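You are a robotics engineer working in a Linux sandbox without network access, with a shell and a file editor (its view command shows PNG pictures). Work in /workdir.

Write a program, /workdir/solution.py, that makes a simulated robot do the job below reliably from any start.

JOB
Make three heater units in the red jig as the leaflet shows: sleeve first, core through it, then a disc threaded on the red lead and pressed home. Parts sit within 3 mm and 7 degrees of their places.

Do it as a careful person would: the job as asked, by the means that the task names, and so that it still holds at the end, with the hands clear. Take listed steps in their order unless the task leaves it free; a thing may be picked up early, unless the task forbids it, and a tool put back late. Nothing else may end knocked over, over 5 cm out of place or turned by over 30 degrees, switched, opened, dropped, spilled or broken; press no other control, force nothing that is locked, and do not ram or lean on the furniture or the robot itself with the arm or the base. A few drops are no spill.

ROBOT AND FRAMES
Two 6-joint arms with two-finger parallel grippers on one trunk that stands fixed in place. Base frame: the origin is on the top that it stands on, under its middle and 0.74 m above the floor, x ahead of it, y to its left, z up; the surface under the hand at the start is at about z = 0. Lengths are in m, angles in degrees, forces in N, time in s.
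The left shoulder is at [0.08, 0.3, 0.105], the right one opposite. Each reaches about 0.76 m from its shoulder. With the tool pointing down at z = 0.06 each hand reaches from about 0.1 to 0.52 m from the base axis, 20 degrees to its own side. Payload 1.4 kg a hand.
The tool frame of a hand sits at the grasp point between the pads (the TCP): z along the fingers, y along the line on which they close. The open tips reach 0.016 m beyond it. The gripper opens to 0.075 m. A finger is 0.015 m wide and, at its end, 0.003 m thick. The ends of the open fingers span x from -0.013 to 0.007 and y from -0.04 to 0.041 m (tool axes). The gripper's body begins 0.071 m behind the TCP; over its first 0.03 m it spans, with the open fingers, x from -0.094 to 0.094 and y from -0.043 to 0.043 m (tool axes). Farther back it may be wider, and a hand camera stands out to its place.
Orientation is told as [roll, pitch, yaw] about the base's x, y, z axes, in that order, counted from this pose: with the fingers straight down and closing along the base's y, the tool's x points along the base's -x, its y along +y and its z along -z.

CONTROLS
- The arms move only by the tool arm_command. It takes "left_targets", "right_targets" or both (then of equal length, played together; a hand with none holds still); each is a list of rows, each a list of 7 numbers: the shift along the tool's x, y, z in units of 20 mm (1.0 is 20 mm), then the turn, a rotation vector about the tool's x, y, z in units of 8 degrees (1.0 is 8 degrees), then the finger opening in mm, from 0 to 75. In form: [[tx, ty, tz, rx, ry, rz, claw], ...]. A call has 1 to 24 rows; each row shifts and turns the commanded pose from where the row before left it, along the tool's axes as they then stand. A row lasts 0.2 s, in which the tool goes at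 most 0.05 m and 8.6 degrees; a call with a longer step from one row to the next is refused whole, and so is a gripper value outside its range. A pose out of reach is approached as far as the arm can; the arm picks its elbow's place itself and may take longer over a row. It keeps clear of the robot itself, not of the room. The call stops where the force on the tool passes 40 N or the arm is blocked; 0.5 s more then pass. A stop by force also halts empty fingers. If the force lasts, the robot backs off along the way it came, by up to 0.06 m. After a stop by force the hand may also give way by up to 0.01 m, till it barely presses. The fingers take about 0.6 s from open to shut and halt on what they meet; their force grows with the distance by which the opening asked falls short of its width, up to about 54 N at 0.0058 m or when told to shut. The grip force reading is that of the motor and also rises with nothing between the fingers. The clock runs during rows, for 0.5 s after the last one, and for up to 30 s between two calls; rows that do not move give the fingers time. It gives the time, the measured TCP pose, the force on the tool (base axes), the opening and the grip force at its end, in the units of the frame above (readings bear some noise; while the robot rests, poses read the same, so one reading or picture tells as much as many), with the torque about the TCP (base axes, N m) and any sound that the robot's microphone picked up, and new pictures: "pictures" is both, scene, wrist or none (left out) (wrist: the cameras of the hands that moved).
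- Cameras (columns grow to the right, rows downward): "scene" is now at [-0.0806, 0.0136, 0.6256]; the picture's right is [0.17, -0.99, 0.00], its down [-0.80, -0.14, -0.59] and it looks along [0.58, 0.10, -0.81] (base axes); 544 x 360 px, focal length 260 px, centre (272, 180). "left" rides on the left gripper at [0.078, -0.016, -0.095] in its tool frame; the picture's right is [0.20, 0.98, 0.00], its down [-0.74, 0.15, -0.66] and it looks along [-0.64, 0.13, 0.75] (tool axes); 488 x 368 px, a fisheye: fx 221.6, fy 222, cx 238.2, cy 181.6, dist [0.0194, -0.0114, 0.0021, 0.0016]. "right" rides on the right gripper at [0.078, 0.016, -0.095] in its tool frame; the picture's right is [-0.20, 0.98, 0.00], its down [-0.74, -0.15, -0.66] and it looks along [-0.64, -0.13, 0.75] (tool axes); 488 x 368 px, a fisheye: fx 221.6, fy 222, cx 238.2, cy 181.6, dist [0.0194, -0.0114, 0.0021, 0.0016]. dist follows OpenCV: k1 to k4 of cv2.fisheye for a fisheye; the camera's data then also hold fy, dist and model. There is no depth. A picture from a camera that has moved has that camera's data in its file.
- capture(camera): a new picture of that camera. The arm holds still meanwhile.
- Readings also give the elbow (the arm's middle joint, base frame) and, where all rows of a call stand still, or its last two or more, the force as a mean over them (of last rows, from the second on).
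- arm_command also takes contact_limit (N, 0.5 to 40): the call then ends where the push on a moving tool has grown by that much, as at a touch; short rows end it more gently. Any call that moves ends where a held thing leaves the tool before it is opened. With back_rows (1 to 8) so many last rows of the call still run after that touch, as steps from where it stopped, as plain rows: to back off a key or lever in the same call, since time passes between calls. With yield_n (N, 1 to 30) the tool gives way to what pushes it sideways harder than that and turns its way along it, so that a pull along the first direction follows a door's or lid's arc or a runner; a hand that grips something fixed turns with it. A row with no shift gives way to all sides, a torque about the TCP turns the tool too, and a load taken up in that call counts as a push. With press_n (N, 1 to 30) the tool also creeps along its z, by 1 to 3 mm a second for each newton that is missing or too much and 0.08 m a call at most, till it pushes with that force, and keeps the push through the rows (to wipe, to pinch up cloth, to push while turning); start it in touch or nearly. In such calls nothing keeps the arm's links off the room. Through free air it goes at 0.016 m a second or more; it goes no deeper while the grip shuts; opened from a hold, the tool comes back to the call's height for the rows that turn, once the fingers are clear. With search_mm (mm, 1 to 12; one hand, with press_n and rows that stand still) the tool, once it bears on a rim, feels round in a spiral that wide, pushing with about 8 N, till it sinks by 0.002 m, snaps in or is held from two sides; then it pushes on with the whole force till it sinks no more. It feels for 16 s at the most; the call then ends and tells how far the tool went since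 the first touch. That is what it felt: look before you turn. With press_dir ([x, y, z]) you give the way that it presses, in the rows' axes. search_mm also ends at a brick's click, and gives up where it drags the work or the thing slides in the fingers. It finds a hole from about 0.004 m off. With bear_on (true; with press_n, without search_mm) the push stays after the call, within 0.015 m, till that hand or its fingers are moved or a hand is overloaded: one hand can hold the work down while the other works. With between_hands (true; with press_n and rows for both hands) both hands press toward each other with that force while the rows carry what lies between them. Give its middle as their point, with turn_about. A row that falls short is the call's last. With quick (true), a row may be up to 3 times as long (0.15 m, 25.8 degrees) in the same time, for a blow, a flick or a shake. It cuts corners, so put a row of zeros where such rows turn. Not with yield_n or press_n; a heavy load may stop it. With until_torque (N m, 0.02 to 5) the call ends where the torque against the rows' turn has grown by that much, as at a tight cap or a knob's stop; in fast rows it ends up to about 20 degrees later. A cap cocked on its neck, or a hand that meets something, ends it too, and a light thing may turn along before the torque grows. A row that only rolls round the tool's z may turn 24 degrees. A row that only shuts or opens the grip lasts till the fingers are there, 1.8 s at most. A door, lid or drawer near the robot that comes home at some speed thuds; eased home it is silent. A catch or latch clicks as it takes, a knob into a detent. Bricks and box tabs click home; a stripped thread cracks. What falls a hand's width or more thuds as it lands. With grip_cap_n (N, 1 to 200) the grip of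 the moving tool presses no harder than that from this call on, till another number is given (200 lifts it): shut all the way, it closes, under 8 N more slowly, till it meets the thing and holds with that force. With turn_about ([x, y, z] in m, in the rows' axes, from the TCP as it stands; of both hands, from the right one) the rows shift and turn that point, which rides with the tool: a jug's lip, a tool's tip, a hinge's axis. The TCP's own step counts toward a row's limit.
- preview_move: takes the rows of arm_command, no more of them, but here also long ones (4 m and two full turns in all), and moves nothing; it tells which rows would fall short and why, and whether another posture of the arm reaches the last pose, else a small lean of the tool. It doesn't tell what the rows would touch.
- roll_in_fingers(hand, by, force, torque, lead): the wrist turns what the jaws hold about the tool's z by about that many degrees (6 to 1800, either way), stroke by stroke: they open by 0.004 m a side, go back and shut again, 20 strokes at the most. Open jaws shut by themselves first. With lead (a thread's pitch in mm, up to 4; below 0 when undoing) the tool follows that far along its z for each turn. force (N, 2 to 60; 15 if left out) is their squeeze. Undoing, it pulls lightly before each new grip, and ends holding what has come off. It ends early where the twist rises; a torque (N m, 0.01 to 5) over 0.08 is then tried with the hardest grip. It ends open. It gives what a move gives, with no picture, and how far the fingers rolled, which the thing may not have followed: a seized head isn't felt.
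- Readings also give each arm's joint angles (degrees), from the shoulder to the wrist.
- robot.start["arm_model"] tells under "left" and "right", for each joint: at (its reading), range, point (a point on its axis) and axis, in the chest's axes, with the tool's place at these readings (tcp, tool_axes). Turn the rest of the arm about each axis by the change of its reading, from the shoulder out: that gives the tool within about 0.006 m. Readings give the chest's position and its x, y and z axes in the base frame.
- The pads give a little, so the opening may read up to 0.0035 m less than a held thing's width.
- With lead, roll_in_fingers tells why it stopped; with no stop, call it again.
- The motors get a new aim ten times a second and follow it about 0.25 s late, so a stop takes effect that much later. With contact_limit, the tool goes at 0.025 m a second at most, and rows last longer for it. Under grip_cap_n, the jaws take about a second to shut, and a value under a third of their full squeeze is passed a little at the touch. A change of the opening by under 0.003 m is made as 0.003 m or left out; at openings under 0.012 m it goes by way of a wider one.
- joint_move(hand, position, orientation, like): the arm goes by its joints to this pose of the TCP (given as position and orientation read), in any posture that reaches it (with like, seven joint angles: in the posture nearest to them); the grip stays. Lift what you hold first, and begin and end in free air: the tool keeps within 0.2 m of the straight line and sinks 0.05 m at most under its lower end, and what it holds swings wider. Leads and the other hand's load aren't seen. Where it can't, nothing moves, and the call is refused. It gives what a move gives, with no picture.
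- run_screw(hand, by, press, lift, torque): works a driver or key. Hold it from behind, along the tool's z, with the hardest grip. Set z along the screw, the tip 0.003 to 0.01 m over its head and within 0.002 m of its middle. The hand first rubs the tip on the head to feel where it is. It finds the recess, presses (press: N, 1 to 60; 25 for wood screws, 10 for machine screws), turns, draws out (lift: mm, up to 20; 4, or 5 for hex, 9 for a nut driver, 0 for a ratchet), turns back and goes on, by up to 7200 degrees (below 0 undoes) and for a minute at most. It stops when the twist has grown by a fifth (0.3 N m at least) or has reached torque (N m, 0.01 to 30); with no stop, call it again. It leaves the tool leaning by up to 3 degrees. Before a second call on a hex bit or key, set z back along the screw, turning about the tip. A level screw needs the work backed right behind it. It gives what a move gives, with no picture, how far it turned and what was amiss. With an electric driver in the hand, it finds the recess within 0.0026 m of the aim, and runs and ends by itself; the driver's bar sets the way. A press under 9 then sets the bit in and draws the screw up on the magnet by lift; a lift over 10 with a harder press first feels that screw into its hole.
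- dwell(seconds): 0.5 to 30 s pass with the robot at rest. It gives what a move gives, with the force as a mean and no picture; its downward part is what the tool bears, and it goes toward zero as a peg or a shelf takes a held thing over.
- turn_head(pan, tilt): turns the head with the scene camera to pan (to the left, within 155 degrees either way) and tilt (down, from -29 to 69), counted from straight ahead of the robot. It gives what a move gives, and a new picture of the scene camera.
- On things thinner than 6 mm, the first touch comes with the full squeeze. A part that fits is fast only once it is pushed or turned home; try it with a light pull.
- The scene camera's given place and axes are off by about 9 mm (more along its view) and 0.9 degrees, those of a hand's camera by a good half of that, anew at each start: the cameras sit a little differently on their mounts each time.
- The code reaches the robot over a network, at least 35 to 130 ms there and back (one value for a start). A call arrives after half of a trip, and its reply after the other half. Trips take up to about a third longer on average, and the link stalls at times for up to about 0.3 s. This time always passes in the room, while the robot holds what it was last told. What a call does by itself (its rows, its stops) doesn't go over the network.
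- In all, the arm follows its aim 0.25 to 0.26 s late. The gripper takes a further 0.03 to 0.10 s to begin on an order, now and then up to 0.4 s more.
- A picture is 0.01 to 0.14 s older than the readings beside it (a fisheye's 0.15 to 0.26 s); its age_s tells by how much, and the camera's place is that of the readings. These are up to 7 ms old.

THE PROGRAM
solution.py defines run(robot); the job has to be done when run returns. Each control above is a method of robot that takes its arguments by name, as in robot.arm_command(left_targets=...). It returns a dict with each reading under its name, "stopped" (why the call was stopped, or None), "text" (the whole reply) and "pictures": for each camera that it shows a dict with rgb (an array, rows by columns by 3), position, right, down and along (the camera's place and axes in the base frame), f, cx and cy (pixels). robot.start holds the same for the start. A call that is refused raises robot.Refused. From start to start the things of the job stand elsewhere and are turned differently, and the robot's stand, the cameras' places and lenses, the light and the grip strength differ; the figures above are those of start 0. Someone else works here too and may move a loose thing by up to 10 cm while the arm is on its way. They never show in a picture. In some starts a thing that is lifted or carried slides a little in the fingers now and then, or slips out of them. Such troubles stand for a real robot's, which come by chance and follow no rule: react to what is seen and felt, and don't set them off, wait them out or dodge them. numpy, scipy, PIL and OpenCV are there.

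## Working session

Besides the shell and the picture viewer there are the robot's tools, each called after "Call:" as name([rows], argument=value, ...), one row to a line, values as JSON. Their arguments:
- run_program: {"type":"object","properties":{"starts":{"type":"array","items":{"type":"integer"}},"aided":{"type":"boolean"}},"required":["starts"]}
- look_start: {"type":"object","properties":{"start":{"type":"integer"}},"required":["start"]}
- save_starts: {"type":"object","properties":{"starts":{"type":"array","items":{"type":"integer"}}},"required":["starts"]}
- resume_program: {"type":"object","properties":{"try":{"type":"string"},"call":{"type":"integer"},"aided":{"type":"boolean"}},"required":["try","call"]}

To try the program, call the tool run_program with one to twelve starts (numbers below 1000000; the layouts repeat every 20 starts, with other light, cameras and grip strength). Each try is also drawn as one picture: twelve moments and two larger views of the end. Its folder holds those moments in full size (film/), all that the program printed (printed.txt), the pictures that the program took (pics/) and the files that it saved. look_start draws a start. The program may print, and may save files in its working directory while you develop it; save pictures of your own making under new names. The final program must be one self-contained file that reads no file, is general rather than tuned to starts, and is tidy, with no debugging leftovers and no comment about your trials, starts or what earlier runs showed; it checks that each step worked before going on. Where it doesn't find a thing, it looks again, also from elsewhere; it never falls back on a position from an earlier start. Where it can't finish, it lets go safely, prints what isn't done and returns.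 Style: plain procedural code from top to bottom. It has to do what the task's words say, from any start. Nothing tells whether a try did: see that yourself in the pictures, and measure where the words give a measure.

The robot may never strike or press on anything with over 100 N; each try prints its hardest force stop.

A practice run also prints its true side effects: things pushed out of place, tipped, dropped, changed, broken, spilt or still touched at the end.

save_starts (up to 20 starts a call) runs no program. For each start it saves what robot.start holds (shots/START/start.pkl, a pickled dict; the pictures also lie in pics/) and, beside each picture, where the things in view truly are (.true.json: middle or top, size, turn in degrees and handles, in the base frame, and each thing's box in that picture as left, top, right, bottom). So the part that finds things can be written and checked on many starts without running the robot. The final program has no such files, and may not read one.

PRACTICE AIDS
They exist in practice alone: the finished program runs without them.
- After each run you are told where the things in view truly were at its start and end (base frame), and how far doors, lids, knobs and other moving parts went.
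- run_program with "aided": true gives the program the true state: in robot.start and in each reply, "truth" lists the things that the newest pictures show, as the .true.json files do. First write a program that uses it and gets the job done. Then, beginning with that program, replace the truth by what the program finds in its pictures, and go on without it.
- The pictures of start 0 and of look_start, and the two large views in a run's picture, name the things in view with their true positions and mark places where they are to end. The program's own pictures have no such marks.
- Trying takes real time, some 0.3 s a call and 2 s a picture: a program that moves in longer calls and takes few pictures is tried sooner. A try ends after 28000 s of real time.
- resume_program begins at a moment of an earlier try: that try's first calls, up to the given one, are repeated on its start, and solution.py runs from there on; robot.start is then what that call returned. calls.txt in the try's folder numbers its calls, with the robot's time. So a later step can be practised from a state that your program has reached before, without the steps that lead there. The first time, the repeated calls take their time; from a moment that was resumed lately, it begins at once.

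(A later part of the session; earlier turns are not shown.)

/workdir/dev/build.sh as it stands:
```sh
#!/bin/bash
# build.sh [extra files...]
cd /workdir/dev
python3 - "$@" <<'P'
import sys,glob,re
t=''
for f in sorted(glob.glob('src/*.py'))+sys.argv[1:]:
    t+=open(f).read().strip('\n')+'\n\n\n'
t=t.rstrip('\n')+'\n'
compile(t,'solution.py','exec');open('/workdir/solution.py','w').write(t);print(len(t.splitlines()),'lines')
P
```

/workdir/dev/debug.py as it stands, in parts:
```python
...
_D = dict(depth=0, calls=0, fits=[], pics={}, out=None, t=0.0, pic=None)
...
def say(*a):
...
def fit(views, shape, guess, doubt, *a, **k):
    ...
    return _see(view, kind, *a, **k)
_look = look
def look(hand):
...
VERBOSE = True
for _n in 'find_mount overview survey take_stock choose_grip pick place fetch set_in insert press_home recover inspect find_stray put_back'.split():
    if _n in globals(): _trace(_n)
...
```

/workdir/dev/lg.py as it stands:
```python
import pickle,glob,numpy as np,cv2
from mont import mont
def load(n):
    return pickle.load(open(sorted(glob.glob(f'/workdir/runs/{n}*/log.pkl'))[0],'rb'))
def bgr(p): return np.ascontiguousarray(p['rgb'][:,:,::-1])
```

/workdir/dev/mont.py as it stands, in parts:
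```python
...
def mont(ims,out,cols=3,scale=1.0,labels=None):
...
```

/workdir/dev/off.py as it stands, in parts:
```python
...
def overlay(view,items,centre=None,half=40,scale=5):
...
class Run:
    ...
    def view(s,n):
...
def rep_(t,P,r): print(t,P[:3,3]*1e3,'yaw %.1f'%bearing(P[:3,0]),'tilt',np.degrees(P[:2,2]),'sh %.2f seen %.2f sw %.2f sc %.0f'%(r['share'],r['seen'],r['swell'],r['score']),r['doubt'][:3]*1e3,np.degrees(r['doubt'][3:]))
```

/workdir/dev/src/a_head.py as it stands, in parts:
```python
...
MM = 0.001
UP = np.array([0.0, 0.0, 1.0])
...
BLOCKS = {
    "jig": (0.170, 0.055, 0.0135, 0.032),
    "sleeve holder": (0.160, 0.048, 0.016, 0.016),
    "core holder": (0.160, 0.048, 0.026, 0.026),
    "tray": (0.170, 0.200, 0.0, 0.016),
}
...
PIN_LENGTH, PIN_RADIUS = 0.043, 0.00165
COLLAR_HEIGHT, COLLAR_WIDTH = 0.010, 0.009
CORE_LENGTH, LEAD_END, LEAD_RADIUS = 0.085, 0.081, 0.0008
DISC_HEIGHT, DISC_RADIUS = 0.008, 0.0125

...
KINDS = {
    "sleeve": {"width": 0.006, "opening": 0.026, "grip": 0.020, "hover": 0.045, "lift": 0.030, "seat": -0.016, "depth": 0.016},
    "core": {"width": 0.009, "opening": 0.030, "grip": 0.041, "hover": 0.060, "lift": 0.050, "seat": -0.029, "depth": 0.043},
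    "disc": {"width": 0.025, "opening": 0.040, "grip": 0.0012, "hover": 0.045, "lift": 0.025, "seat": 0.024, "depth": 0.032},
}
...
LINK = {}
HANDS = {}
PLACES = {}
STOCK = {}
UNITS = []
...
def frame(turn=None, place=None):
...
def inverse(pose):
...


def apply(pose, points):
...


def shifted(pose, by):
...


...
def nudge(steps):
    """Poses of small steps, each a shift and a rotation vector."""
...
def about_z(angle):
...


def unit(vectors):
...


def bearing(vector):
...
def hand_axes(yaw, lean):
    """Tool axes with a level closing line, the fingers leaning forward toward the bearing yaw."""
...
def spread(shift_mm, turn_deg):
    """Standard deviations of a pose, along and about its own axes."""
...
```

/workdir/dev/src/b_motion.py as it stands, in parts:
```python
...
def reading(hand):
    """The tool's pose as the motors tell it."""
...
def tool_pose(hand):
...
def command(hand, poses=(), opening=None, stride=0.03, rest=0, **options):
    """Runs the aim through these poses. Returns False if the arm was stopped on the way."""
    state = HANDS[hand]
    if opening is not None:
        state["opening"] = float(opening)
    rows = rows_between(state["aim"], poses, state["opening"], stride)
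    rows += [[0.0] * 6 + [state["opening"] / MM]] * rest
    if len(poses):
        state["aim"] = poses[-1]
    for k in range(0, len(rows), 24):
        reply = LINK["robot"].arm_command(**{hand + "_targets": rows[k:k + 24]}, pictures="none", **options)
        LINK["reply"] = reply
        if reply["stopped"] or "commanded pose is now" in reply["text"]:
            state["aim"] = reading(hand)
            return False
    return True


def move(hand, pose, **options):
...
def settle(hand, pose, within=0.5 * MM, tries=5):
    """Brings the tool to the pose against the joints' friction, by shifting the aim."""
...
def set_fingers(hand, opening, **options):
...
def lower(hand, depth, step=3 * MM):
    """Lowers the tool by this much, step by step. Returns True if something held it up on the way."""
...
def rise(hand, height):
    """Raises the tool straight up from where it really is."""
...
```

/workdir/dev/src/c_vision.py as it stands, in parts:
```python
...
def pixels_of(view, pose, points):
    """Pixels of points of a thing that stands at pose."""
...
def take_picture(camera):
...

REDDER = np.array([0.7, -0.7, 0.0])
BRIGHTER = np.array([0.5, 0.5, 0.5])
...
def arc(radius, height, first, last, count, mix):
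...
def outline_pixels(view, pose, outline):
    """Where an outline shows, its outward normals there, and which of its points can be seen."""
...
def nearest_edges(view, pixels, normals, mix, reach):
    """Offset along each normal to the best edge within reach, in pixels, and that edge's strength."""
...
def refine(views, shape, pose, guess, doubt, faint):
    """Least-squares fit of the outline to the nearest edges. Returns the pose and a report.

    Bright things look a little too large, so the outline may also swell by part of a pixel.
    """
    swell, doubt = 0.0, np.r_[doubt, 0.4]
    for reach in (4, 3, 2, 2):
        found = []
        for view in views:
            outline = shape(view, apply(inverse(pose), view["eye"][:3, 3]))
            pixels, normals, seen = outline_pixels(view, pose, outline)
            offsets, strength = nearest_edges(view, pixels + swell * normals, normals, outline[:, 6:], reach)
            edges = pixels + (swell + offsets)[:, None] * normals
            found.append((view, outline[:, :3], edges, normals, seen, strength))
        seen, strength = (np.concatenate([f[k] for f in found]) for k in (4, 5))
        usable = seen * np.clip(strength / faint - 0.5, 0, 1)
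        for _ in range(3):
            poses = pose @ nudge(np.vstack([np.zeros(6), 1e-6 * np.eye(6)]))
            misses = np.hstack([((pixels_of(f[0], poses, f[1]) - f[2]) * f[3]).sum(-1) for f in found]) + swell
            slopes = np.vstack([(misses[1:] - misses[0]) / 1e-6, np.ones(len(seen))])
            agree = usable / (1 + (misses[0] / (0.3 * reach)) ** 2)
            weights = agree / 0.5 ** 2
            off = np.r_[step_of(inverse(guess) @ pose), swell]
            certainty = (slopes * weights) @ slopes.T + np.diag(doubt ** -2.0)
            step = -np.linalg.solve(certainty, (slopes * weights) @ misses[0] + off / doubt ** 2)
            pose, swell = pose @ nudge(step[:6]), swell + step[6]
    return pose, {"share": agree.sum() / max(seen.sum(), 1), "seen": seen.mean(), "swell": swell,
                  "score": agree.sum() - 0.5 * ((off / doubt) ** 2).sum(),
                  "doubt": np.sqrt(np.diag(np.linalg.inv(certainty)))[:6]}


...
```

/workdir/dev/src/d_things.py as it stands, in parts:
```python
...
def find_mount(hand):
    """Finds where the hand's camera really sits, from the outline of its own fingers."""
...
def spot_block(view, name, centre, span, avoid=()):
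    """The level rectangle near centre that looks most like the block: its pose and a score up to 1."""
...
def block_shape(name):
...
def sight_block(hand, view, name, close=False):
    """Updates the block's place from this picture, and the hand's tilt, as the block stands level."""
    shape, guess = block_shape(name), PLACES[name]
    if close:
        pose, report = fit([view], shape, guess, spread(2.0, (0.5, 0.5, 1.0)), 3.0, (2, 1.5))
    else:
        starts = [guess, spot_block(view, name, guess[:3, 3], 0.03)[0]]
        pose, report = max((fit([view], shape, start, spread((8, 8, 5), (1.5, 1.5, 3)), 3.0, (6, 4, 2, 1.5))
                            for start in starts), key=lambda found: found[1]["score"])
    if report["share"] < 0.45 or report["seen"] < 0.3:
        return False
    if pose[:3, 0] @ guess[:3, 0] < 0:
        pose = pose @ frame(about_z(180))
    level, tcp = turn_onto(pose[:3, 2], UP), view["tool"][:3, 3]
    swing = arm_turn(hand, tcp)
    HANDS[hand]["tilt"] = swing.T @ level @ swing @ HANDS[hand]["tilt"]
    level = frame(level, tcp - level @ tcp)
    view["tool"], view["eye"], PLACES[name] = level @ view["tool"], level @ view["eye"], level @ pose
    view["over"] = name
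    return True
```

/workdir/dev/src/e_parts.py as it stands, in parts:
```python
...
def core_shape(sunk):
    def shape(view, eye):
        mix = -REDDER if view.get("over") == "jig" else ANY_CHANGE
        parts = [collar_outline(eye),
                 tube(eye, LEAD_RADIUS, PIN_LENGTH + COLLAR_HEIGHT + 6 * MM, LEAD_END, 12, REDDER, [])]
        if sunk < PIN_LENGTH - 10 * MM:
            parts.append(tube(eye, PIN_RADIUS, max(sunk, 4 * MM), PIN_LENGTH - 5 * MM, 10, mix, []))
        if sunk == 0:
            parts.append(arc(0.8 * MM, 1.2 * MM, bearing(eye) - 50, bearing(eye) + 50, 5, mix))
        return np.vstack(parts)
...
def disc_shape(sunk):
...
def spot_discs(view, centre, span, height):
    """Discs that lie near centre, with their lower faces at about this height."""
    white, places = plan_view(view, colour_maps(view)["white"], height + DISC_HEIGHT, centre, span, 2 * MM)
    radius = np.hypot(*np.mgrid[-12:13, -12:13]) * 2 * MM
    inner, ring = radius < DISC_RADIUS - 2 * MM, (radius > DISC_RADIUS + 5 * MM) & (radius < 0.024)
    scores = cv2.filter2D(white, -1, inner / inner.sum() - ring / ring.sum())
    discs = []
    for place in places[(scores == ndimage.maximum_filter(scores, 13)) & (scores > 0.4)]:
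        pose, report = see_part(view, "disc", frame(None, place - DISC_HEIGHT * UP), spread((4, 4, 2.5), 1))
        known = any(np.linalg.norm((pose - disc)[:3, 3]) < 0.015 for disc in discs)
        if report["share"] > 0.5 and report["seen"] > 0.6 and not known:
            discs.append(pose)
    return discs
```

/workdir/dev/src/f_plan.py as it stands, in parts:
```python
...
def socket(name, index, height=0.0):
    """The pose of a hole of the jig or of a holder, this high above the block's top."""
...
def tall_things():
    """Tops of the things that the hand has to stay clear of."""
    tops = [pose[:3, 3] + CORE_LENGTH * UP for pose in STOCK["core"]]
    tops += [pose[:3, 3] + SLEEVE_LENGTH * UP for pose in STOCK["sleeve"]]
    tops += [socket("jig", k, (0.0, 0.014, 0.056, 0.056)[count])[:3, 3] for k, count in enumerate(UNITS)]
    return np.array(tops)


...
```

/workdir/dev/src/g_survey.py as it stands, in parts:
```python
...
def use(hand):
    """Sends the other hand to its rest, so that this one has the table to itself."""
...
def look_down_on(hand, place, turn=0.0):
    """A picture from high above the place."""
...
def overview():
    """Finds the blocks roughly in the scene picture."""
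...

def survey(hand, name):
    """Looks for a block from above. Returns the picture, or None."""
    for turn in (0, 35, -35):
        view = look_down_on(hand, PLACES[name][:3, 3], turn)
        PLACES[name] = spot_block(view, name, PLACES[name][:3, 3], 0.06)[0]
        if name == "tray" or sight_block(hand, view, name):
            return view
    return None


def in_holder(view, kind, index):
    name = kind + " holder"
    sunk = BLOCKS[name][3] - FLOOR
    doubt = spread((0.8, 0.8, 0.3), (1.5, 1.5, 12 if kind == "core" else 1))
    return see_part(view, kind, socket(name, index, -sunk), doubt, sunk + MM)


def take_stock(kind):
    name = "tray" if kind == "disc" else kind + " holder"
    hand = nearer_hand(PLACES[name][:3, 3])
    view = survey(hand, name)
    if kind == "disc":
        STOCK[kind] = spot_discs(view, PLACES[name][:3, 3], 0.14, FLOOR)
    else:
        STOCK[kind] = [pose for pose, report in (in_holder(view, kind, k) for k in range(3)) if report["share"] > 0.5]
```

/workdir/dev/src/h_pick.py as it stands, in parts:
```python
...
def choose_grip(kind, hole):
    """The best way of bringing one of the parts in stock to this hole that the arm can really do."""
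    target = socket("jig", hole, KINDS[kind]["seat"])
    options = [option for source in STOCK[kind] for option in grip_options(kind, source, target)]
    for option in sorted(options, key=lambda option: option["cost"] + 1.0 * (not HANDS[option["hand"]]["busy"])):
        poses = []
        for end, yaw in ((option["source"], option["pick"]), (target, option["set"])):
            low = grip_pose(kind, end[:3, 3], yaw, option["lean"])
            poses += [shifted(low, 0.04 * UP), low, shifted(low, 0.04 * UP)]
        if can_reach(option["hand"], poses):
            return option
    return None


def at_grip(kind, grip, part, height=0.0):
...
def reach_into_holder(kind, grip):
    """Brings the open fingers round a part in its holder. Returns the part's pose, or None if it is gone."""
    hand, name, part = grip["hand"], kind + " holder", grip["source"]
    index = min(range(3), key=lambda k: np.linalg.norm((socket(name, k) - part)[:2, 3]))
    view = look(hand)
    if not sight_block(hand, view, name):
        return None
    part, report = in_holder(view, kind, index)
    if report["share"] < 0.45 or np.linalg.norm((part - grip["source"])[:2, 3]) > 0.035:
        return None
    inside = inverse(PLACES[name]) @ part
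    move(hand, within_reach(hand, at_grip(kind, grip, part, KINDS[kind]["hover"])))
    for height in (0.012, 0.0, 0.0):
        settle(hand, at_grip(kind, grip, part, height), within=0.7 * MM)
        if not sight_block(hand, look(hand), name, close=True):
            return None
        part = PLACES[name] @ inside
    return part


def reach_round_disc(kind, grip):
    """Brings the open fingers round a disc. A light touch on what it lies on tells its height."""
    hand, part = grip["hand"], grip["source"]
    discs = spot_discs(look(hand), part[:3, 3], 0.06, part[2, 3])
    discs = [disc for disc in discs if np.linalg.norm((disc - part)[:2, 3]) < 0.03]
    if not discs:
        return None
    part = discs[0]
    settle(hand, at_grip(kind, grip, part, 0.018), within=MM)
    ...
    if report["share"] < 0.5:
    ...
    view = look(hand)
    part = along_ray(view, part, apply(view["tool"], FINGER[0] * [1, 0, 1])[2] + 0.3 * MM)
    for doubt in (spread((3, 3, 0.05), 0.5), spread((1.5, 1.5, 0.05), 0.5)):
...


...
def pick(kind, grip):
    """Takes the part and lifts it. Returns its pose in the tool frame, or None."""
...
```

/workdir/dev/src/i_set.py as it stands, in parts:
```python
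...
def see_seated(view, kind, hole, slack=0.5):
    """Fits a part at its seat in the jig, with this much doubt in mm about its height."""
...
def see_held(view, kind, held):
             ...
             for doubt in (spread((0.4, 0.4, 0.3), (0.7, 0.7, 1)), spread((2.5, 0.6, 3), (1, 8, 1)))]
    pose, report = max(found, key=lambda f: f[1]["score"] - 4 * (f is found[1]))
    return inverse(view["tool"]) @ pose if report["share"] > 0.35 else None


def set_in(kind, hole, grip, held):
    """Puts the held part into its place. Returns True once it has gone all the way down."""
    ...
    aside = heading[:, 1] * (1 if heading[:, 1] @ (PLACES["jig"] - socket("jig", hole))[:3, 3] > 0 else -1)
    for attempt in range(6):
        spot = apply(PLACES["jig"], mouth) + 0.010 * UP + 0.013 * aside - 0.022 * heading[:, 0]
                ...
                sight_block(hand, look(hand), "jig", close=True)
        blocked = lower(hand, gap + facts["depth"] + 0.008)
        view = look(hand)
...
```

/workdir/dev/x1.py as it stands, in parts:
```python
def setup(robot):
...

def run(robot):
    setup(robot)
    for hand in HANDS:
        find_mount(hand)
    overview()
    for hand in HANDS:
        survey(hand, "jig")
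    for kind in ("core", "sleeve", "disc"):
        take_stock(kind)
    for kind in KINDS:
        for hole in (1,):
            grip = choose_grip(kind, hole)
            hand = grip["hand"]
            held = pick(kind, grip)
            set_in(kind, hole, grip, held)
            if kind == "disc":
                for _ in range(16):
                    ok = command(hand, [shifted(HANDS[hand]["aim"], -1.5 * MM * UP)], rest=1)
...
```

View /workdir/v/b.png

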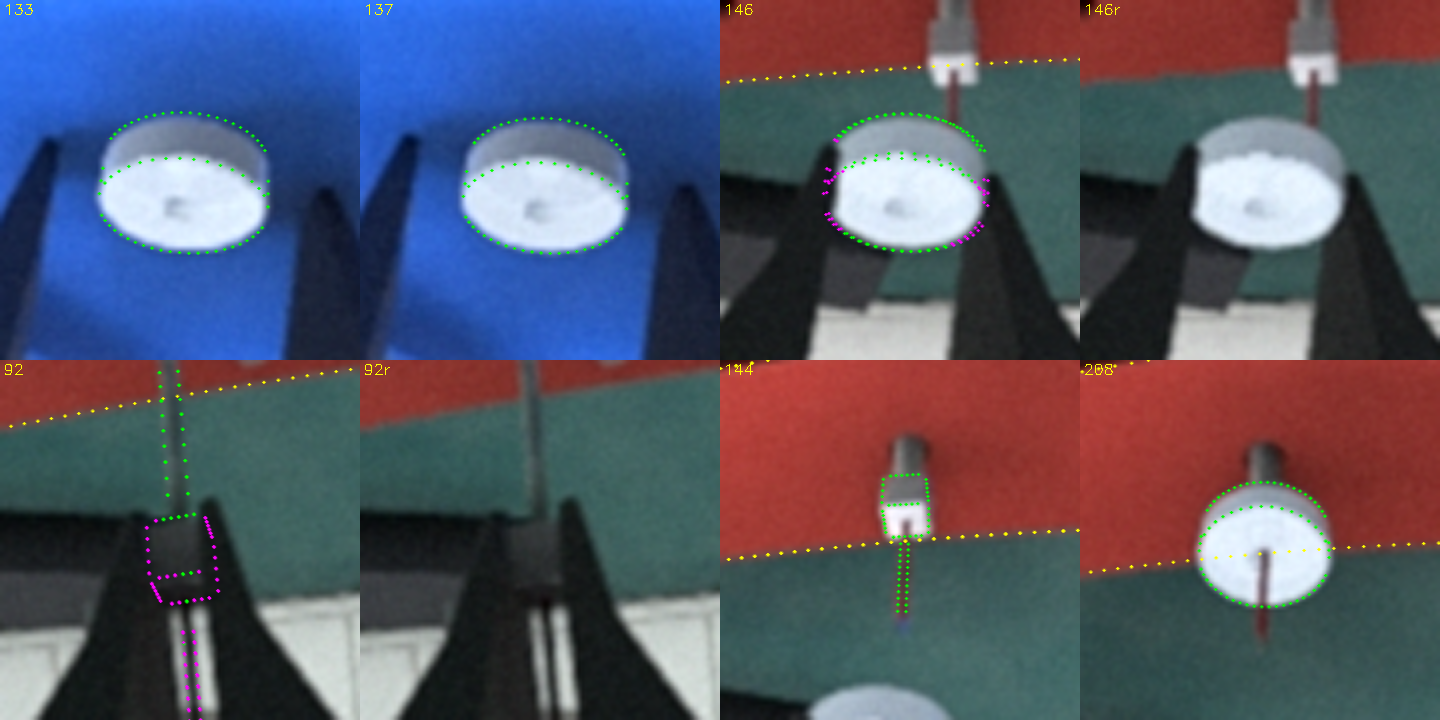

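View /workdir/v/a.png

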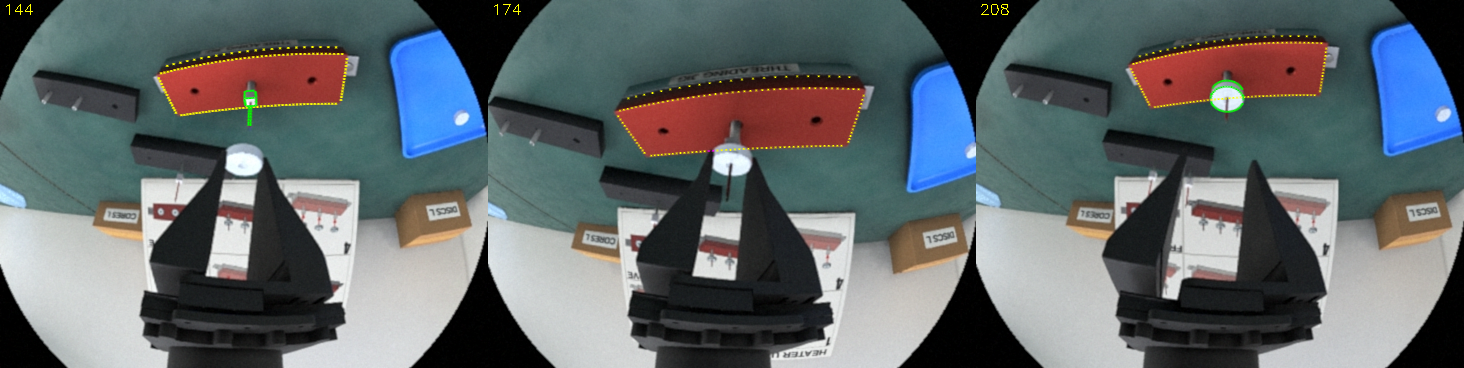

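```bash
cd /workdir/dev; python3 - <<'E'
s=open('x1.py').read()
s=s[:s.index('def run')]+'''def run(robot):
    setup(robot)
    PLACES["jig"] = frame(about_z(-90), [0.328, -0.018, 0.03])
    for hand in HANDS:
        HANDS[hand]["opening"] = robot.start[hand + "_opening"]
    for hand in HANDS:
        find_mount(hand)
    for hand, side in (("left", -1), ("right", 1)):
        survey(hand, "jig")
        for yaw, lean, z, back in ((0, 0, .12, 0), (0, 25, .115, 0), (0, 35, .125, -.03), (45, 0, .12, -0.02), (45, 30, .125, -.03), (90, 10, .12, 0), (90, 30, .125, -0.02), (10, 40, .07, .04)):
            axes = hand_axes(side * yaw, lean)
            move(hand, shifted(tool_pose(hand), (0.14 - reading(hand)[2, 3]) * UP))
            p = PLACES["jig"][:3, 3] * [1, 1, 0] - back * about_z(side * yaw)[:, 0]
            move(hand, frame(axes, p + 0.14 * UP))
            move(hand, frame(axes, p + z * UP), rest=1)
            sight_block(hand, look(hand), "jig")
'''
open('x2.py','w').write(s)
s=open('debug.py').read()
s=s.replace("_look = look","_sight = sight_block\ndef sight_block(hand, view, name, *a, **k):\n    r = _sight(hand, view, name, *a, **k)\n    _D['pics'][view['n']].update(eye=view['eye'], tool=view['tool'], places=dict(PLACES), over=view.get('over'))\n    return r\n_look = look")
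open('debug.py','w').write(s)
E
./build.sh x2.py debug.py; sed -n '116,124p;208,212p' ../runs/009*/calls.txt
```

```text
1116 lines
116 158.3 s capture
117 159.3 s arm_command
118 160.9 s arm_command
119 163.2 s arm_command
120 163.3 s capture
121 169.2 s arm_command
122 169.9 s arm_command
123 170.0 s preview_move
124 175.6 s arm_command
208 240.4 s arm_command
209 242.0 s arm_command
210 244.3 s arm_command
211 244.4 s capture
```

Call:
resume_program(try="009_start0", call=210, aided=true)

```text
start 0: the program ran to its end; ended at 244 s after 0 calls; force stops 0; side effects: none; picture: runs/010_start0/film.png
truly, at the start (base frame, m): large sleeve middle [0.334, -0.19, 0.019], turned -123.0 degrees; large core middle [0.476, -0.094, 0.047], turned -120.0 degrees; large sleeve middle [0.306, -0.234, 0.019], turned -123.0 degrees; large core middle [0.454, -0.141, 0.047], turned -111.0 degrees; large sleeve middle [0.278, -0.278, 0.019], turned -123.0 degrees; large core middle [0.435, -0.189, 0.047], turned -102.0 degrees; large disc middle [0.296, 0.24, 0.008], turned -66.0 degrees; large disc middle [0.356, 0.204, 0.008], turned -66.0 degrees; large disc middle [0.385, 0.27, 0.008], turned -66.0 degrees; shallow disc tray middle [0.348, 0.234, 0.008], turned -64.0 degrees; sleeve holder middle [0.306, -0.234, 0.008], turned -123.0 degrees; core holder middle [0.455, -0.142, 0.013], turned -113.0 degrees; small carton middle [0.697, 0.4, 0.05], turned -86.0 degrees; leaflet middle [0.64, -0.07, 0.133], turned -95.0 degrees; small carton middle [0.707, -0.42, 0.04], turned -93.0 degrees
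truly, at the end (base frame, m): large core middle [0.476, -0.094, 0.047], turned -120.0 degrees; large core middle [0.454, -0.141, 0.047], turned -111.0 degrees; large disc middle [0.296, 0.24, 0.008], turned -66.0 degrees; large disc middle [0.329, -0.019, 0.061], turned -67.0 degrees; large disc middle [0.385, 0.27, 0.008], turned -66.0 degrees; core holder middle [0.455, -0.142, 0.013], turned -113.0 degrees; sleeve holder middle [0.306, -0.234, 0.008], turned -123.0 degrees; shallow disc tray middle [0.348, 0.234, 0.008], turned -64.0 degrees; leaflet middle [0.64, -0.07, 0.133], turned -95.0 degrees; small carton middle [0.707, -0.42, 0.04], turned -93.0 degrees
Traceback (most recent call last):
  File "solution.py", line 1110, in run
    try: _run(_Robot(robot))
         ~~~~^^^^^^^^^^^^^^^
  File "solution.py", line 1020, in run
    setup(robot)
    ~~~~~^^^^^^^
  File "solution.py", line 1014, in setup
    mount = inverse(reading(hand)) @ make_view(robot.start["pictures"][hand])["eye"]
                                               ~~~~~~~~~~~~~~~~~~~~~~~^^^^^^
KeyError: 'left'

calls 0 time 0.0 cpu 0
```

```bash
cd /workdir/dev; sed -i 's/make_view(robot.start\["pictures"\]\[hand\])\["eye"\]/take_picture(hand)["eye"]/' x1.py x2.py; ./build.sh x2.py debug.py
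```

```text
1116 lines
```

Call:
resume_program(try="009_start0", call=210, aided=true)

```text
start 0: the program ran to its end; ended at 353 s after 85 calls; force stops 0; side effects: none; picture: runs/011_start0/film.png
truly, at the start (base frame, m): large sleeve middle [0.334, -0.19, 0.019], turned -123.0 degrees; large core middle [0.476, -0.094, 0.047], turned -120.0 degrees; large sleeve middle [0.306, -0.234, 0.019], turned -123.0 degrees; large core middle [0.454, -0.141, 0.047], turned -111.0 degrees; large sleeve middle [0.278, -0.278, 0.019], turned -123.0 degrees; large core middle [0.435, -0.189, 0.047], turned -102.0 degrees; large disc middle [0.296, 0.24, 0.008], turned -66.0 degrees; large disc middle [0.356, 0.204, 0.008], turned -66.0 degrees; large disc middle [0.385, 0.27, 0.008], turned -66.0 degrees; shallow disc tray middle [0.348, 0.234, 0.008], turned -64.0 degrees; sleeve holder middle [0.306, -0.234, 0.008], turned -123.0 degrees; core holder middle [0.455, -0.142, 0.013], turned -113.0 degrees; small carton middle [0.697, 0.4, 0.05], turned -86.0 degrees; leaflet middle [0.64, -0.07, 0.133], turned -95.0 degrees; small carton middle [0.707, -0.42, 0.04], turned -93.0 degrees
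truly, at the end (base frame, m): large sleeve middle [0.327, -0.02, 0.031], turned -91.0 degrees; large core middle [0.476, -0.094, 0.047], turned -120.0 degrees; large sleeve middle [0.307, -0.234, 0.019], turned -123.0 degrees; large core middle [0.454, -0.141, 0.047], turned -111.0 degrees; large sleeve middle [0.278, -0.277, 0.019], turned -123.0 degrees; large core middle [0.328, -0.019, 0.047], turned -90.0 degrees; large disc middle [0.296, 0.24, 0.008], turned -66.0 degrees; large disc middle [0.329, -0.019, 0.061], turned -67.0 degrees; large disc middle [0.385, 0.27, 0.008], turned -66.0 degrees; core holder middle [0.455, -0.142, 0.013], turned -113.0 degrees; sleeve holder middle [0.306, -0.234, 0.008], turned -123.0 degrees; shallow disc tray middle [0.348, 0.234, 0.008], turned -64.0 degrees; leaflet middle [0.64, -0.07, 0.133], turned -95.0 degrees; small carton middle [0.697, 0.4, 0.05], turned -86.0 degrees
calls 85 time 352.8 cpu 14
```

Call:
resume_program(try="009_start0", call=119, aided=true)

```text
start 0: the program ran to its end; ended at 271 s after 85 calls; force stops 0; side effects: none; picture: runs/012_start0/film.png
truly, at the start (base frame, m): large sleeve middle [0.334, -0.19, 0.019], turned -123.0 degrees; large core middle [0.476, -0.094, 0.047], turned -120.0 degrees; large sleeve middle [0.306, -0.234, 0.019], turned -123.0 degrees; large core middle [0.454, -0.141, 0.047], turned -111.0 degrees; large sleeve middle [0.278, -0.278, 0.019], turned -123.0 degrees; large core middle [0.435, -0.189, 0.047], turned -102.0 degrees; large disc middle [0.296, 0.24, 0.008], turned -66.0 degrees; large disc middle [0.356, 0.204, 0.008], turned -66.0 degrees; large disc middle [0.385, 0.27, 0.008], turned -66.0 degrees; shallow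 disc tray middle [0.348, 0.234, 0.008], turned -64.0 degrees; sleeve holder middle [0.306, -0.234, 0.008], turned -123.0 degrees; core holder middle [0.455, -0.142, 0.013], turned -113.0 degrees; small carton middle [0.697, 0.4, 0.05], turned -86.0 degrees; leaflet middle [0.64, -0.07, 0.133], turned -95.0 degrees; small carton middle [0.707, -0.42, 0.04], turned -93.0 degrees
truly, at the end (base frame, m): large sleeve middle [0.327, -0.02, 0.031], turned -87.0 degrees; large core middle [0.476, -0.094, 0.047], turned -120.0 degrees; large sleeve middle [0.307, -0.234, 0.019], turned -123.0 degrees; large core middle [0.454, -0.141, 0.047], turned -111.0 degrees; large sleeve middle [0.278, -0.277, 0.019], turned -123.0 degrees; large core middle [0.327, -0.02, 0.047], turned -89.0 degrees; large disc middle [0.296, 0.24, 0.008], turned -66.0 degrees; large disc middle [0.356, 0.204, 0.008], turned -66.0 degrees; large disc middle [0.385, 0.27, 0.008], turned -66.0 degrees; core holder middle [0.455, -0.142, 0.013], turned -113.0 degrees; sleeve holder middle [0.306, -0.234, 0.008], turned -123.0 degrees; shallow disc tray middle [0.348, 0.234, 0.008], turned -64.0 degrees; leaflet middle [0.64, -0.07, 0.133], turned -95.0 degrees; small carton middle [0.697, 0.4, 0.05], turned -86.0 degrees
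calls 85 time 270.5 cpu 12
```

```bash
cd /workdir/dev; cat > t_dims.py <<'E'
exec(open('off.py').read())
from scipy.optimize import least_squares
import sys
G=globals()
def bundle(run,kind,names,seat):
    R=Run(run);views=[]
    for n in sorted(R.D['pics']):
        if R.D['pics'][n].get('over')!='jig':continue
        v=R.view(n);v['eye']=inverse(PLACES['jig'])@v['eye'];v['h']=R.D['pics'][n]['hand'];views.append(v)
    def extra(v,eye):
        if kind=='disc': return disc_shape(0)(v,eye)
        return np.vstack([core_shape(PIN_LENGTH)(v,eye),arc(0.3*MM,LEAD_END,bearing(eye)+150,bearing(eye)+210,3,REDDER)])
    P,r=fit(views,extra,frame(None,[0,0,seat]),spread(2,(2,2,10)));rep_('joint',P,r)
    for v in views:
        Q,r=fit([v],extra,P,spread((3,3,0.01),0.01));print(v['h'][0],'%.0f %.0f'%(np.linalg.norm(v['eye'][:3,3]-P[:3,3])*1e3,np.degrees(np.arcsin(unit(v['eye'][:3,3]-P[:3,3])[2]))),(Q-P)[:2,3]*1e3,'%.2f %.2f'%(r['share'],r['swell']),end=' | ')
    print()
    x=np.r_[[G[n]*1e3 for n in names],BLOCKS['jig'][1]*1e3,BLOCKS['jig'][2]*1e3,np.zeros(6),np.zeros(4),np.zeros(6*len(views))];k=len(names)
    def outl(x,i):
        for n,val in zip(names,x):G[n]=val*MM
        v=views[i];J=nudge(x[k+12+6*i:][:6]*MM);Q=J@P@nudge(x[k+2:k+8]*MM);o=block_shape('jig')(v,v['eye'][:3,3]).copy()
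        o[:,1]*=x[k]/55;o[:,2]*=x[k+1]/13.5;s=2*(v['h']=='left')
        return [(J,o,x[k+8+s]),(Q,extra(v,apply(inverse(P),v['eye'][:3,3])),x[k+9+s])]
    for it in range(2):
        E=[]
        for i,v in enumerate(views):
            e=[]
            for pose,o,sw in outl(x,i):
                px,n,seen=outline_pixels(v,pose,o);off,st=nearest_edges(v,px+sw*n,n,o[:,6:],2);e.append((px+(off+sw)[:,None]*n,n,seen*(st>4)))
            E.append(e)
        def res(x):
            out=[]
            for i,v in enumerate(views):
                for (pose,o,sw),(e,n,w) in zip(outl(x,i),E[i]):
                    out.append((((pixels_of(v,pose,o[:,:3])-e)*n).sum(1)+sw)*w if len(o)==len(e) else w*0.)
            return np.r_[np.concatenate(out),x[k+2:k+8]*1e-3]
        x=least_squares(res,x,loss='soft_l1',f_scale=0.3,max_nfev=6,diff_step=None).x
    print(dict(zip(names+['jigW','jigS'],x.round(2))),'swell jig/part right,left',x[k+8:k+12]);Q=P@nudge(x[k+2:k+8]*MM);print('pose',Q[:3,3]*1e3,np.degrees(Q[:2,2]),'rms',np.sqrt(np.mean(res(x)**2)))
    print('jig dz',x[k+14::6])
    for n,val in zip(names,x):G[n]=val*MM
    return [overlay(v,[(extra,nudge(x[k+12+6*i:][:6]*MM)@Q,(0,255,0))],pixels_of(v,P,[[0,0,0.004 if kind=='disc' else 0.062]])[0],45,4) for i,v in enumerate(views) if i in(3,7,8,12)]
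ims=bundle('011','disc',['DISC_RADIUS','DISC_HEIGHT'],0.025)
ims+=bundle('012','core',['COLLAR_WIDTH','COLLAR_HEIGHT','LEAD_END'],-0.028)
mont(ims,'/workdir/v/a.png',4)
E
time python3 t_dims.py
```

```text
joint [-0.61  2.42 25.96] yaw 6.1 tilt [-0.52 -0.02] sh 0.54 seen 0.96 sw -0.44 sc 631 [0.03 0.04 0.03] [0.21 0.19 1.97]
l 203 48 [-0.23  0.29] 0.82 -0.34 | l 179 58 [-0.07  0.63] 0.83 -0.36 | l 169 38 [ 0.07 -0.09] 0.74 -0.39 | l 143 44 [-0.06 -0.25] 0.70 -0.58 | l 165 60 [-0.54  0.13] 0.84 -0.18 | l 140 42 [ 1.07 -1.37] 0.65 -0.98 | l 167 50 [ 0.79 -0.77] 0.80 -0.61 | l 147 43 [ 0.89 -0.84] 0.67 -0.92 | l 166 5 [-1.66 -0.95] 0.70 -0.52 | r 200 47 [ 0.61 -0.08] 0.77 -0.25 | r 178 61 [0.05 0.52] 0.78 -0.14 | r 159 40 [-0.12  0.01] 0.74 -0.54 | r 134 43 [-0.29 -0.2 ] 0.68 -0.69 | r 167 65 [-0.13  0.57] 0.79 -0.09 | r 136 45 [0.44 0.29] 0.66 -0.81 | r 165 52 [-1.82 -0.53] 0.74 -0.62 | r 143 41 [-1.06 -0.96] 0.67 -0.89 | r 165 7 [ 0.92 -0.59] 0.70 -0.22 | 
{'DISC_RADIUS': np.float64(12.04), 'DISC_HEIGHT': np.float64(6.83), 'jigW': np.float64(55.52), 'jigS': np.float64(14.1)} swell jig/part right,left [0.02 0.94 0.08 0.75]
pose [-0.62  2.29 26.61] [-0.52  0.02] rms 0.3167969377303582
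jig dz [-0.31 -0.2   1.77  0.29  2.27 -2.1  -2.27 -1.89 -0.3   0.55  1.5   0.6   0.19  3.86 -1.01 -2.29 -1.67 -0.22]
joint [  0.2   -1.84 -27.26] yaw -1.3 tilt [0.1  3.06] sh 0.49 seen 0.99 sw 0.39 sc 599 [0.09 0.13 0.04] [0.13 0.09 0.47]
l 242 57 [0.01 0.22] 0.65 0.32 | l 222 67 [0.1  0.35] 0.74 0.29 | l 200 51 [-0.15 -0.17] 0.86 0.54 | l 180 58 [ 0.04 -0.3 ] 0.89 0.43 | l 210 68 [-0.6  -0.06] 0.53 0.11 | l 177 56 [ 1.03 -1.51] 0.61 0.17 | l 210 59 [ 0.64 -0.54] 0.55 -0.39 | l 186 55 [ 0.65 -0.63] 0.55 -0.36 | l 172 24 [-0.71  2.11] 0.38 0.63 | r 242 57 [ 0.23 -0.22] 0.66 0.45 | r 226 68 [0.14 0.39] 0.63 0.35 | r 197 52 [-0.2  -0.46] 0.86 0.42 | r 174 57 [-0.19 -0.45] 0.85 0.40 | r 217 72 [-0.04  0.34] 0.54 0.13 | r 176 58 [ 0.39 -0.11] 0.72 0.33 | r 211 62 [-1.44 -0.46] 0.52 -0.10 | r 182 55 [-0.62 -0.64] 0.49 -0.13 | r 176 25 [ 1.19 -0.57] 0.38 -0.14 | 
{'COLLAR_WIDTH': np.float64(8.38), 'COLLAR_HEIGHT': np.float64(10.13), 'LEAD_END': np.float64(81.8), 'jigW': np.float64(55.23), 'jigS': np.float64(13.98)} swell jig/part right,left [0.59 0.6  0.46 0.53]
pose [  0.34  -0.53 -27.4 ] [0.04 1.18] rms 0.398001539578527
jig dz [-0.54 -0.37  0.17 -0.1   0.17 -2.74 -2.07 -1.99 -0.5  -0.93 -0.13 -0.73 -0.51  0.63 -1.09 -3.69 -2.45 -0.37]
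real	0m33.829s
user	0m35.128s
sys	0m0.256s
```

```bash
cd /workdir/dev
python3 - <<'E'
s=open('src/a_head.py').read()
s=s.replace('"jig": (0.170, 0.055, 0.0135, 0.032)','"jig": (0.170, 0.0554, 0.014, 0.030)')
s=s.replace('"seat": -0.016, "depth": 0.016','"seat": -0.0143, "depth": 0.0143').replace('"seat": -0.029, "depth": 0.043','"seat": -0.0273, "depth": 0.043').replace('"seat": 0.024, "depth": 0.032','"seat": 0.026, "depth": 0.032')
s=s.replace('DISC_HEIGHT, DISC_RADIUS = 0.008, 0.0125','DISC_HEIGHT, DISC_RADIUS = 0.0073, 0.01225').replace('0.085, 0.081,','0.085, 0.0818,').replace('0.010, 0.009','0.010, 0.0086')
open('src/a_head.py','w').write(s)
s=open('src/c_vision.py').read()
s=s.replace('''    swell, doubt = 0.0, np.r_[doubt, 0.4]''','''    swell, doubt = BLOOM, np.r_[doubt, 0.2]''').replace("@ pose), swell]","@ pose), swell - BLOOM]").replace("REDDER = ","BLOOM = 0.3\nREDDER = ",1)
open('src/c_vision.py','w').write(s)
s=open('src/e_parts.py').read()
s=s.replace('''LEAD_END, 12, REDDER, [])]''','''LEAD_END, 12, REDDER, []),
                 arc(0.3 * MM, LEAD_END, bearing(eye) + 150, bearing(eye) + 210, 4, REDDER)]''')
s=s.replace('''        known = any(np.linalg.norm((pose - disc)[:3, 3]) < 0.015 for disc in discs)
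        if report["share"] > 0.5 and report["seen"] > 0.6 and not known:
''','''        if report["share"] > 0.5 and report["seen"] > 0.6:
''').replace('''> 0.4)]:
''','''> 0.4)]:
        if any(np.linalg.norm((place - disc[:3, 3])[:2]) < 0.018 for disc in discs):
            continue
''')
open('src/e_parts.py','w').write(s)
s=open('src/d_things.py').read()
s=s.replace("spread((8, 8, 5), (1.5, 1.5, 3))","spread((8, 8, 7), (2, 2, 3))")
open('src/d_things.py','w').write(s)
s=open('src/h_pick.py').read()
s=s.replace("1.0 * (not HANDS","0.5 * (not HANDS").replace("[1, 0, 1])[2] + 0.3 * MM)","[1, 0, 1])[2])")
s=s.replace('''    for height in (0.012, 0.0, 0.0):
        settle(hand, at_grip(kind, grip, part, height), within=0.7 * MM)
        if not sight_block(hand, look(hand), name, close=True):
            return None
        part = PLACES[name] @ inside
    return part''','''    for height in (0.012, 0.0, 0.0, 0.0):
        settle(hand, at_grip(kind, grip, part, height), within=0.8 * MM)
        if not sight_block(hand, look(hand), name, close=True):
            return None
        part = PLACES[name] @ inside
        if np.linalg.norm((at_grip(kind, grip, part) - tool_pose(hand))[:3, 3]) < 1.3 * MM:
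            break
    return part''')
open('src/h_pick.py','w').write(s)
s=open('src/g_survey.py').read()
a=s.index('def survey');b=s.index('def in_holder')
s=s[:a]+'''def survey(hand, name):
    """Looks for a block from above, round where it was last seen. Returns the picture, or None."""
    others = [PLACES[other][:3, 3] for other in BLOCKS if other != name]
    for turn in (0, 35, -35):
        view = look_down_on(hand, PLACES[name][:3, 3], turn)
        pose, score = spot_block(view, name, PLACES[name][:3, 3], 0.13, others)
        say("spot", name, pose, score)
        if score < 0.3:
            continue
        moved = np.linalg.norm((pose - PLACES[name])[:2, 3])
        PLACES[name] = pose @ frame(about_z(0 if pose[:3, 0] @ PLACES[name][:3, 0] > 0 else 180))
        if moved < 0.05 and (name == "tray" or sight_block(hand, view, name)):
            return view
    return None


'''+s[b:]
s=s.replace('''    view = survey(hand, name)
    if kind == "disc":''','''    view = survey(hand, name)
    if view is None:
        STOCK[kind] = []
    elif kind == "disc":''').replace('if report["share"] > 0.5]','if report["share"] > 0.45]')
open('src/g_survey.py','w').write(s)
s=open('src/f_plan.py').read()
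s=s.replace("(0.0, 0.014, 0.056, 0.056)","(0.0, 0.016, 0.058, 0.058)")
open('src/f_plan.py','w').write(s)
s=open('src/i_set.py').read()
a=s.index('        blocked = lower(')
s=s[:a]+'''        blocked = lower(hand, gap + 0.009)
        if not blocked:
            blocked = lower(hand, facts["depth"] - 0.009 + 0.009, 4 * MM)
        view = look(hand)
        sight_block(hand, view, "jig", close=True)
        end = apply(inverse(PLACES["jig"]) @ view["tool"], held[:3, 3])
        say("RESULT", kind, "blocked", blocked, "end-mouth", (end - mouth) * 1e3, "above seat %.1f" % ((end[2] - facts["seat"]) * 1e3))
        if end[2] < facts["seat"] + 0.008:
            return True
        rise(hand, mouth[2] - end[2] + 0.010)
    return False


def press_home(hand):
    """Pushes the held disc down its lead until it snaps home."""
    for _ in range(12):
        if "snap" in LINK["heard"] or not command(hand, [shifted(HANDS[hand]["aim"], -2 * MM * UP)]):
            break
    say("PRESS", LINK["heard"], LINK["reply"][hand + "_force"])
    return "snap" in LINK["heard"]


def let_go(hand, kind):
    move(hand, tool_pose(hand))
    set_fingers(hand, KINDS[kind]["opening"])
    rise(hand, 0.06)
'''
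s=s.replace("for attempt in range(6):","for attempt in range(3):").replace('4 * (f is found[1])','6 * (f is found[1])')
open('src/i_set.py','w').write(s)
s=open('src/b_motion.py').read()
s=s.replace('''        LINK["reply"] = reply
''','''        LINK["reply"] = reply
        LINK["heard"] += reply["text"].partition("heard:")[2].partition("\\n")[0]
''')
open('src/b_motion.py','w').write(s)
E
cat > src/k_run.py <<'E'

# ---------------------------------------------------------------- the job

def add_part(kind, hole):
    """Fetches one part and fits it at this hole. Returns True once it is seen to sit there."""
    for _ in range(4):
        if not STOCK[kind]:
            take_stock(kind)
        grip = choose_grip(kind, hole)
        if grip is None:
            return False
        hand = grip["hand"]
        held = pick(kind, grip)
        if held is None:
            STOCK[kind] = []
            continue
        LINK["heard"] = ""
        done = set_in(kind, hole, grip, held) and (kind != "disc" or press_home(hand))
        let_go(hand, kind)
        view = look(hand)
        sight_block(hand, view, "jig")
        pose, report = see_seated(view, kind, hole, 1.5)
        say("SEATED", kind, hole, done, inverse(socket("jig", hole, KINDS[kind]["seat"])) @ pose, report["share"])
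        if report["share"] > 0.5:
            return True
    return False


def run(robot):
    LINK.update(robot=robot, reply=robot.start, heard="")
    UNITS[:] = [0, 0, 0]
    STOCK.update(sleeve=[], core=[], disc=[])
    for hand, side in (("left", 1), ("right", -1)):
        HANDS[hand] = {"base": np.array([0.06, 0.3 * side, 0.0]), "aim": reading(hand), "busy": False,
                       "opening": 0.075, "tilt": np.eye(3),
                       "mount": inverse(reading(hand)) @ take_picture(hand)["eye"]}
    for hand in HANDS:
        find_mount(hand)
    overview()
    for hand in HANDS:
        survey(hand, "jig")
    take_stock("core")
    for count, kind in enumerate(KINDS):
        for hole in range(3):
            if UNITS[hole] == count and add_part(kind, hole):
                UNITS[hole] += 1
    use(None)
    print("units", UNITS)
E
sed -i 's/pick place fetch/pick add_part fetch/' debug.py; ./build.sh debug.py
```

```text
1168 lines
```

Call:
run_program(starts=[1,5,15], aided=true)

```text
start 1: the program ran to its end; ended at 663 s after 633 calls; force stops 0; side effects: none; picture: runs/013_start1/film.png
truly, at the start (base frame, m): large core middle [0.49, -0.063, 0.047], turned -87.0 degrees; large core middle [0.497, -0.114, 0.047], turned -78.0 degrees; large core middle [0.508, -0.165, 0.047], turned -69.0 degrees; large disc middle [0.28, 0.314, 0.008], turned -72.0 degrees; large disc middle [0.335, 0.271, 0.008], turned -72.0 degrees; large disc middle [0.371, 0.333, 0.008], turned -72.0 degrees; shallow disc tray middle [0.331, 0.301, 0.008], turned -70.0 degrees; core holder middle [0.498, -0.115, 0.013], turned -80.0 degrees; sleeve holder middle [0.2, -0.155, 0.008], turned -87.0 degrees; leaflet middle [0.662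, 0.119, 0.133], turned -87.0 degrees; small carton middle [0.707, -0.32, 0.04], turned -93.0 degrees; small carton middle [0.697, 0.5, 0.05], turned -86.0 degrees
truly, at the end (base frame, m): 
units [2, 2, 1]
calls 624 time 663.1 cpu 57

start 5: the program ran to its end; ended at 759 s after 832 calls; force stops 3, the hardest at 44 N; side effects: none; picture: runs/013_start5/film.png
truly, at the start (base frame, m): large core middle [0.365, 0.132, 0.047], turned -107.0 degrees; large core middle [0.354, 0.081, 0.047], turned -98.0 degrees; large core middle [0.347, 0.029, 0.047], turned -89.0 degrees; leaflet middle [0.52, 0.219, 0.133], turned -89.0 degrees; small carton middle [0.557, -0.17, 0.04], turned -93.0 degrees; core holder middle [0.355, 0.08, 0.013], turned -100.0 degrees; shallow disc tray middle [0.102, 0.504, 0.008], turned -91.0 degrees; small carton middle [0.547, 0.65, 0.05], turned -86.0 degrees; sleeve holder middle [0.103, 0.012, 0.008], turned -102.0 degrees
truly, at the end (base frame, m): large core middle [0.317, 0.303, 0.005], turned 112.0 degrees; shallow disc tray middle [0.102, 0.504, 0.008], turned -91.0 degrees; yellow tray middle [0.127, -0.685, 0.013], turned -90.0 degrees; small carton middle [0.547, 0.65, 0.05], turned -86.0 degrees; leaflet middle [0.52, 0.219, 0.133], turned -89.0 degrees; small carton middle [0.557, -0.17, 0.04], turned -93.0 degrees; core holder middle [0.352, 0.079, 0.013], turned -99.0 degrees; packet middle [0.177, -0.835, 0.015], turned -76.0 degrees
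units [1, 0, 0]
calls 667 time 758.7 cpu 58

start 15: the program ran to its end; ended at 689 s after 922 calls; force stops 0; side effects: none; picture: runs/013_start15/film.png
truly, at the start (base frame, m): large core middle [0.255, 0.12, 0.047], turned -101.0 degrees; large core middle [0.247, 0.017, 0.047], turned -83.0 degrees; leaflet middle [0.482, 0.179, 0.133], turned -99.0 degrees; small carton middle [0.557, -0.17, 0.04], turned -93.0 degrees; core holder middle [0.25, 0.068, 0.013], turned -94.0 degrees; shallow disc tray middle [0.171, 0.529, 0.008], turned -64.0 degrees; small carton middle [0.547, 0.65, 0.05], turned -86.0 degrees; sleeve holder middle [0.107, -0.012, 0.008], turned -104.0 degrees
truly, at the end (base frame, m): large sleeve middle [0.177, 0.23, 0.031], turned -70.0 degrees; large core middle [0.244, 0.307, 0.005], turned -16.0 degrees; large sleeve middle [0.177, 0.175, 0.031], turned 148.0 degrees; core holder middle [0.25, 0.067, 0.013], turned -94.0 degrees; leaflet middle [0.482, 0.179, 0.133], turned -99.0 degrees; sleeve holder middle [0.107, -0.012, 0.008], turned -104.0 degrees; small carton middle [0.557, -0.17, 0.04], turned -93.0 degrees; shallow disc tray middle [0.171, 0.529, 0.008], turned -64.0 degrees
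units [2, 1, 1]
calls 447 time 688.9 cpu 50
```

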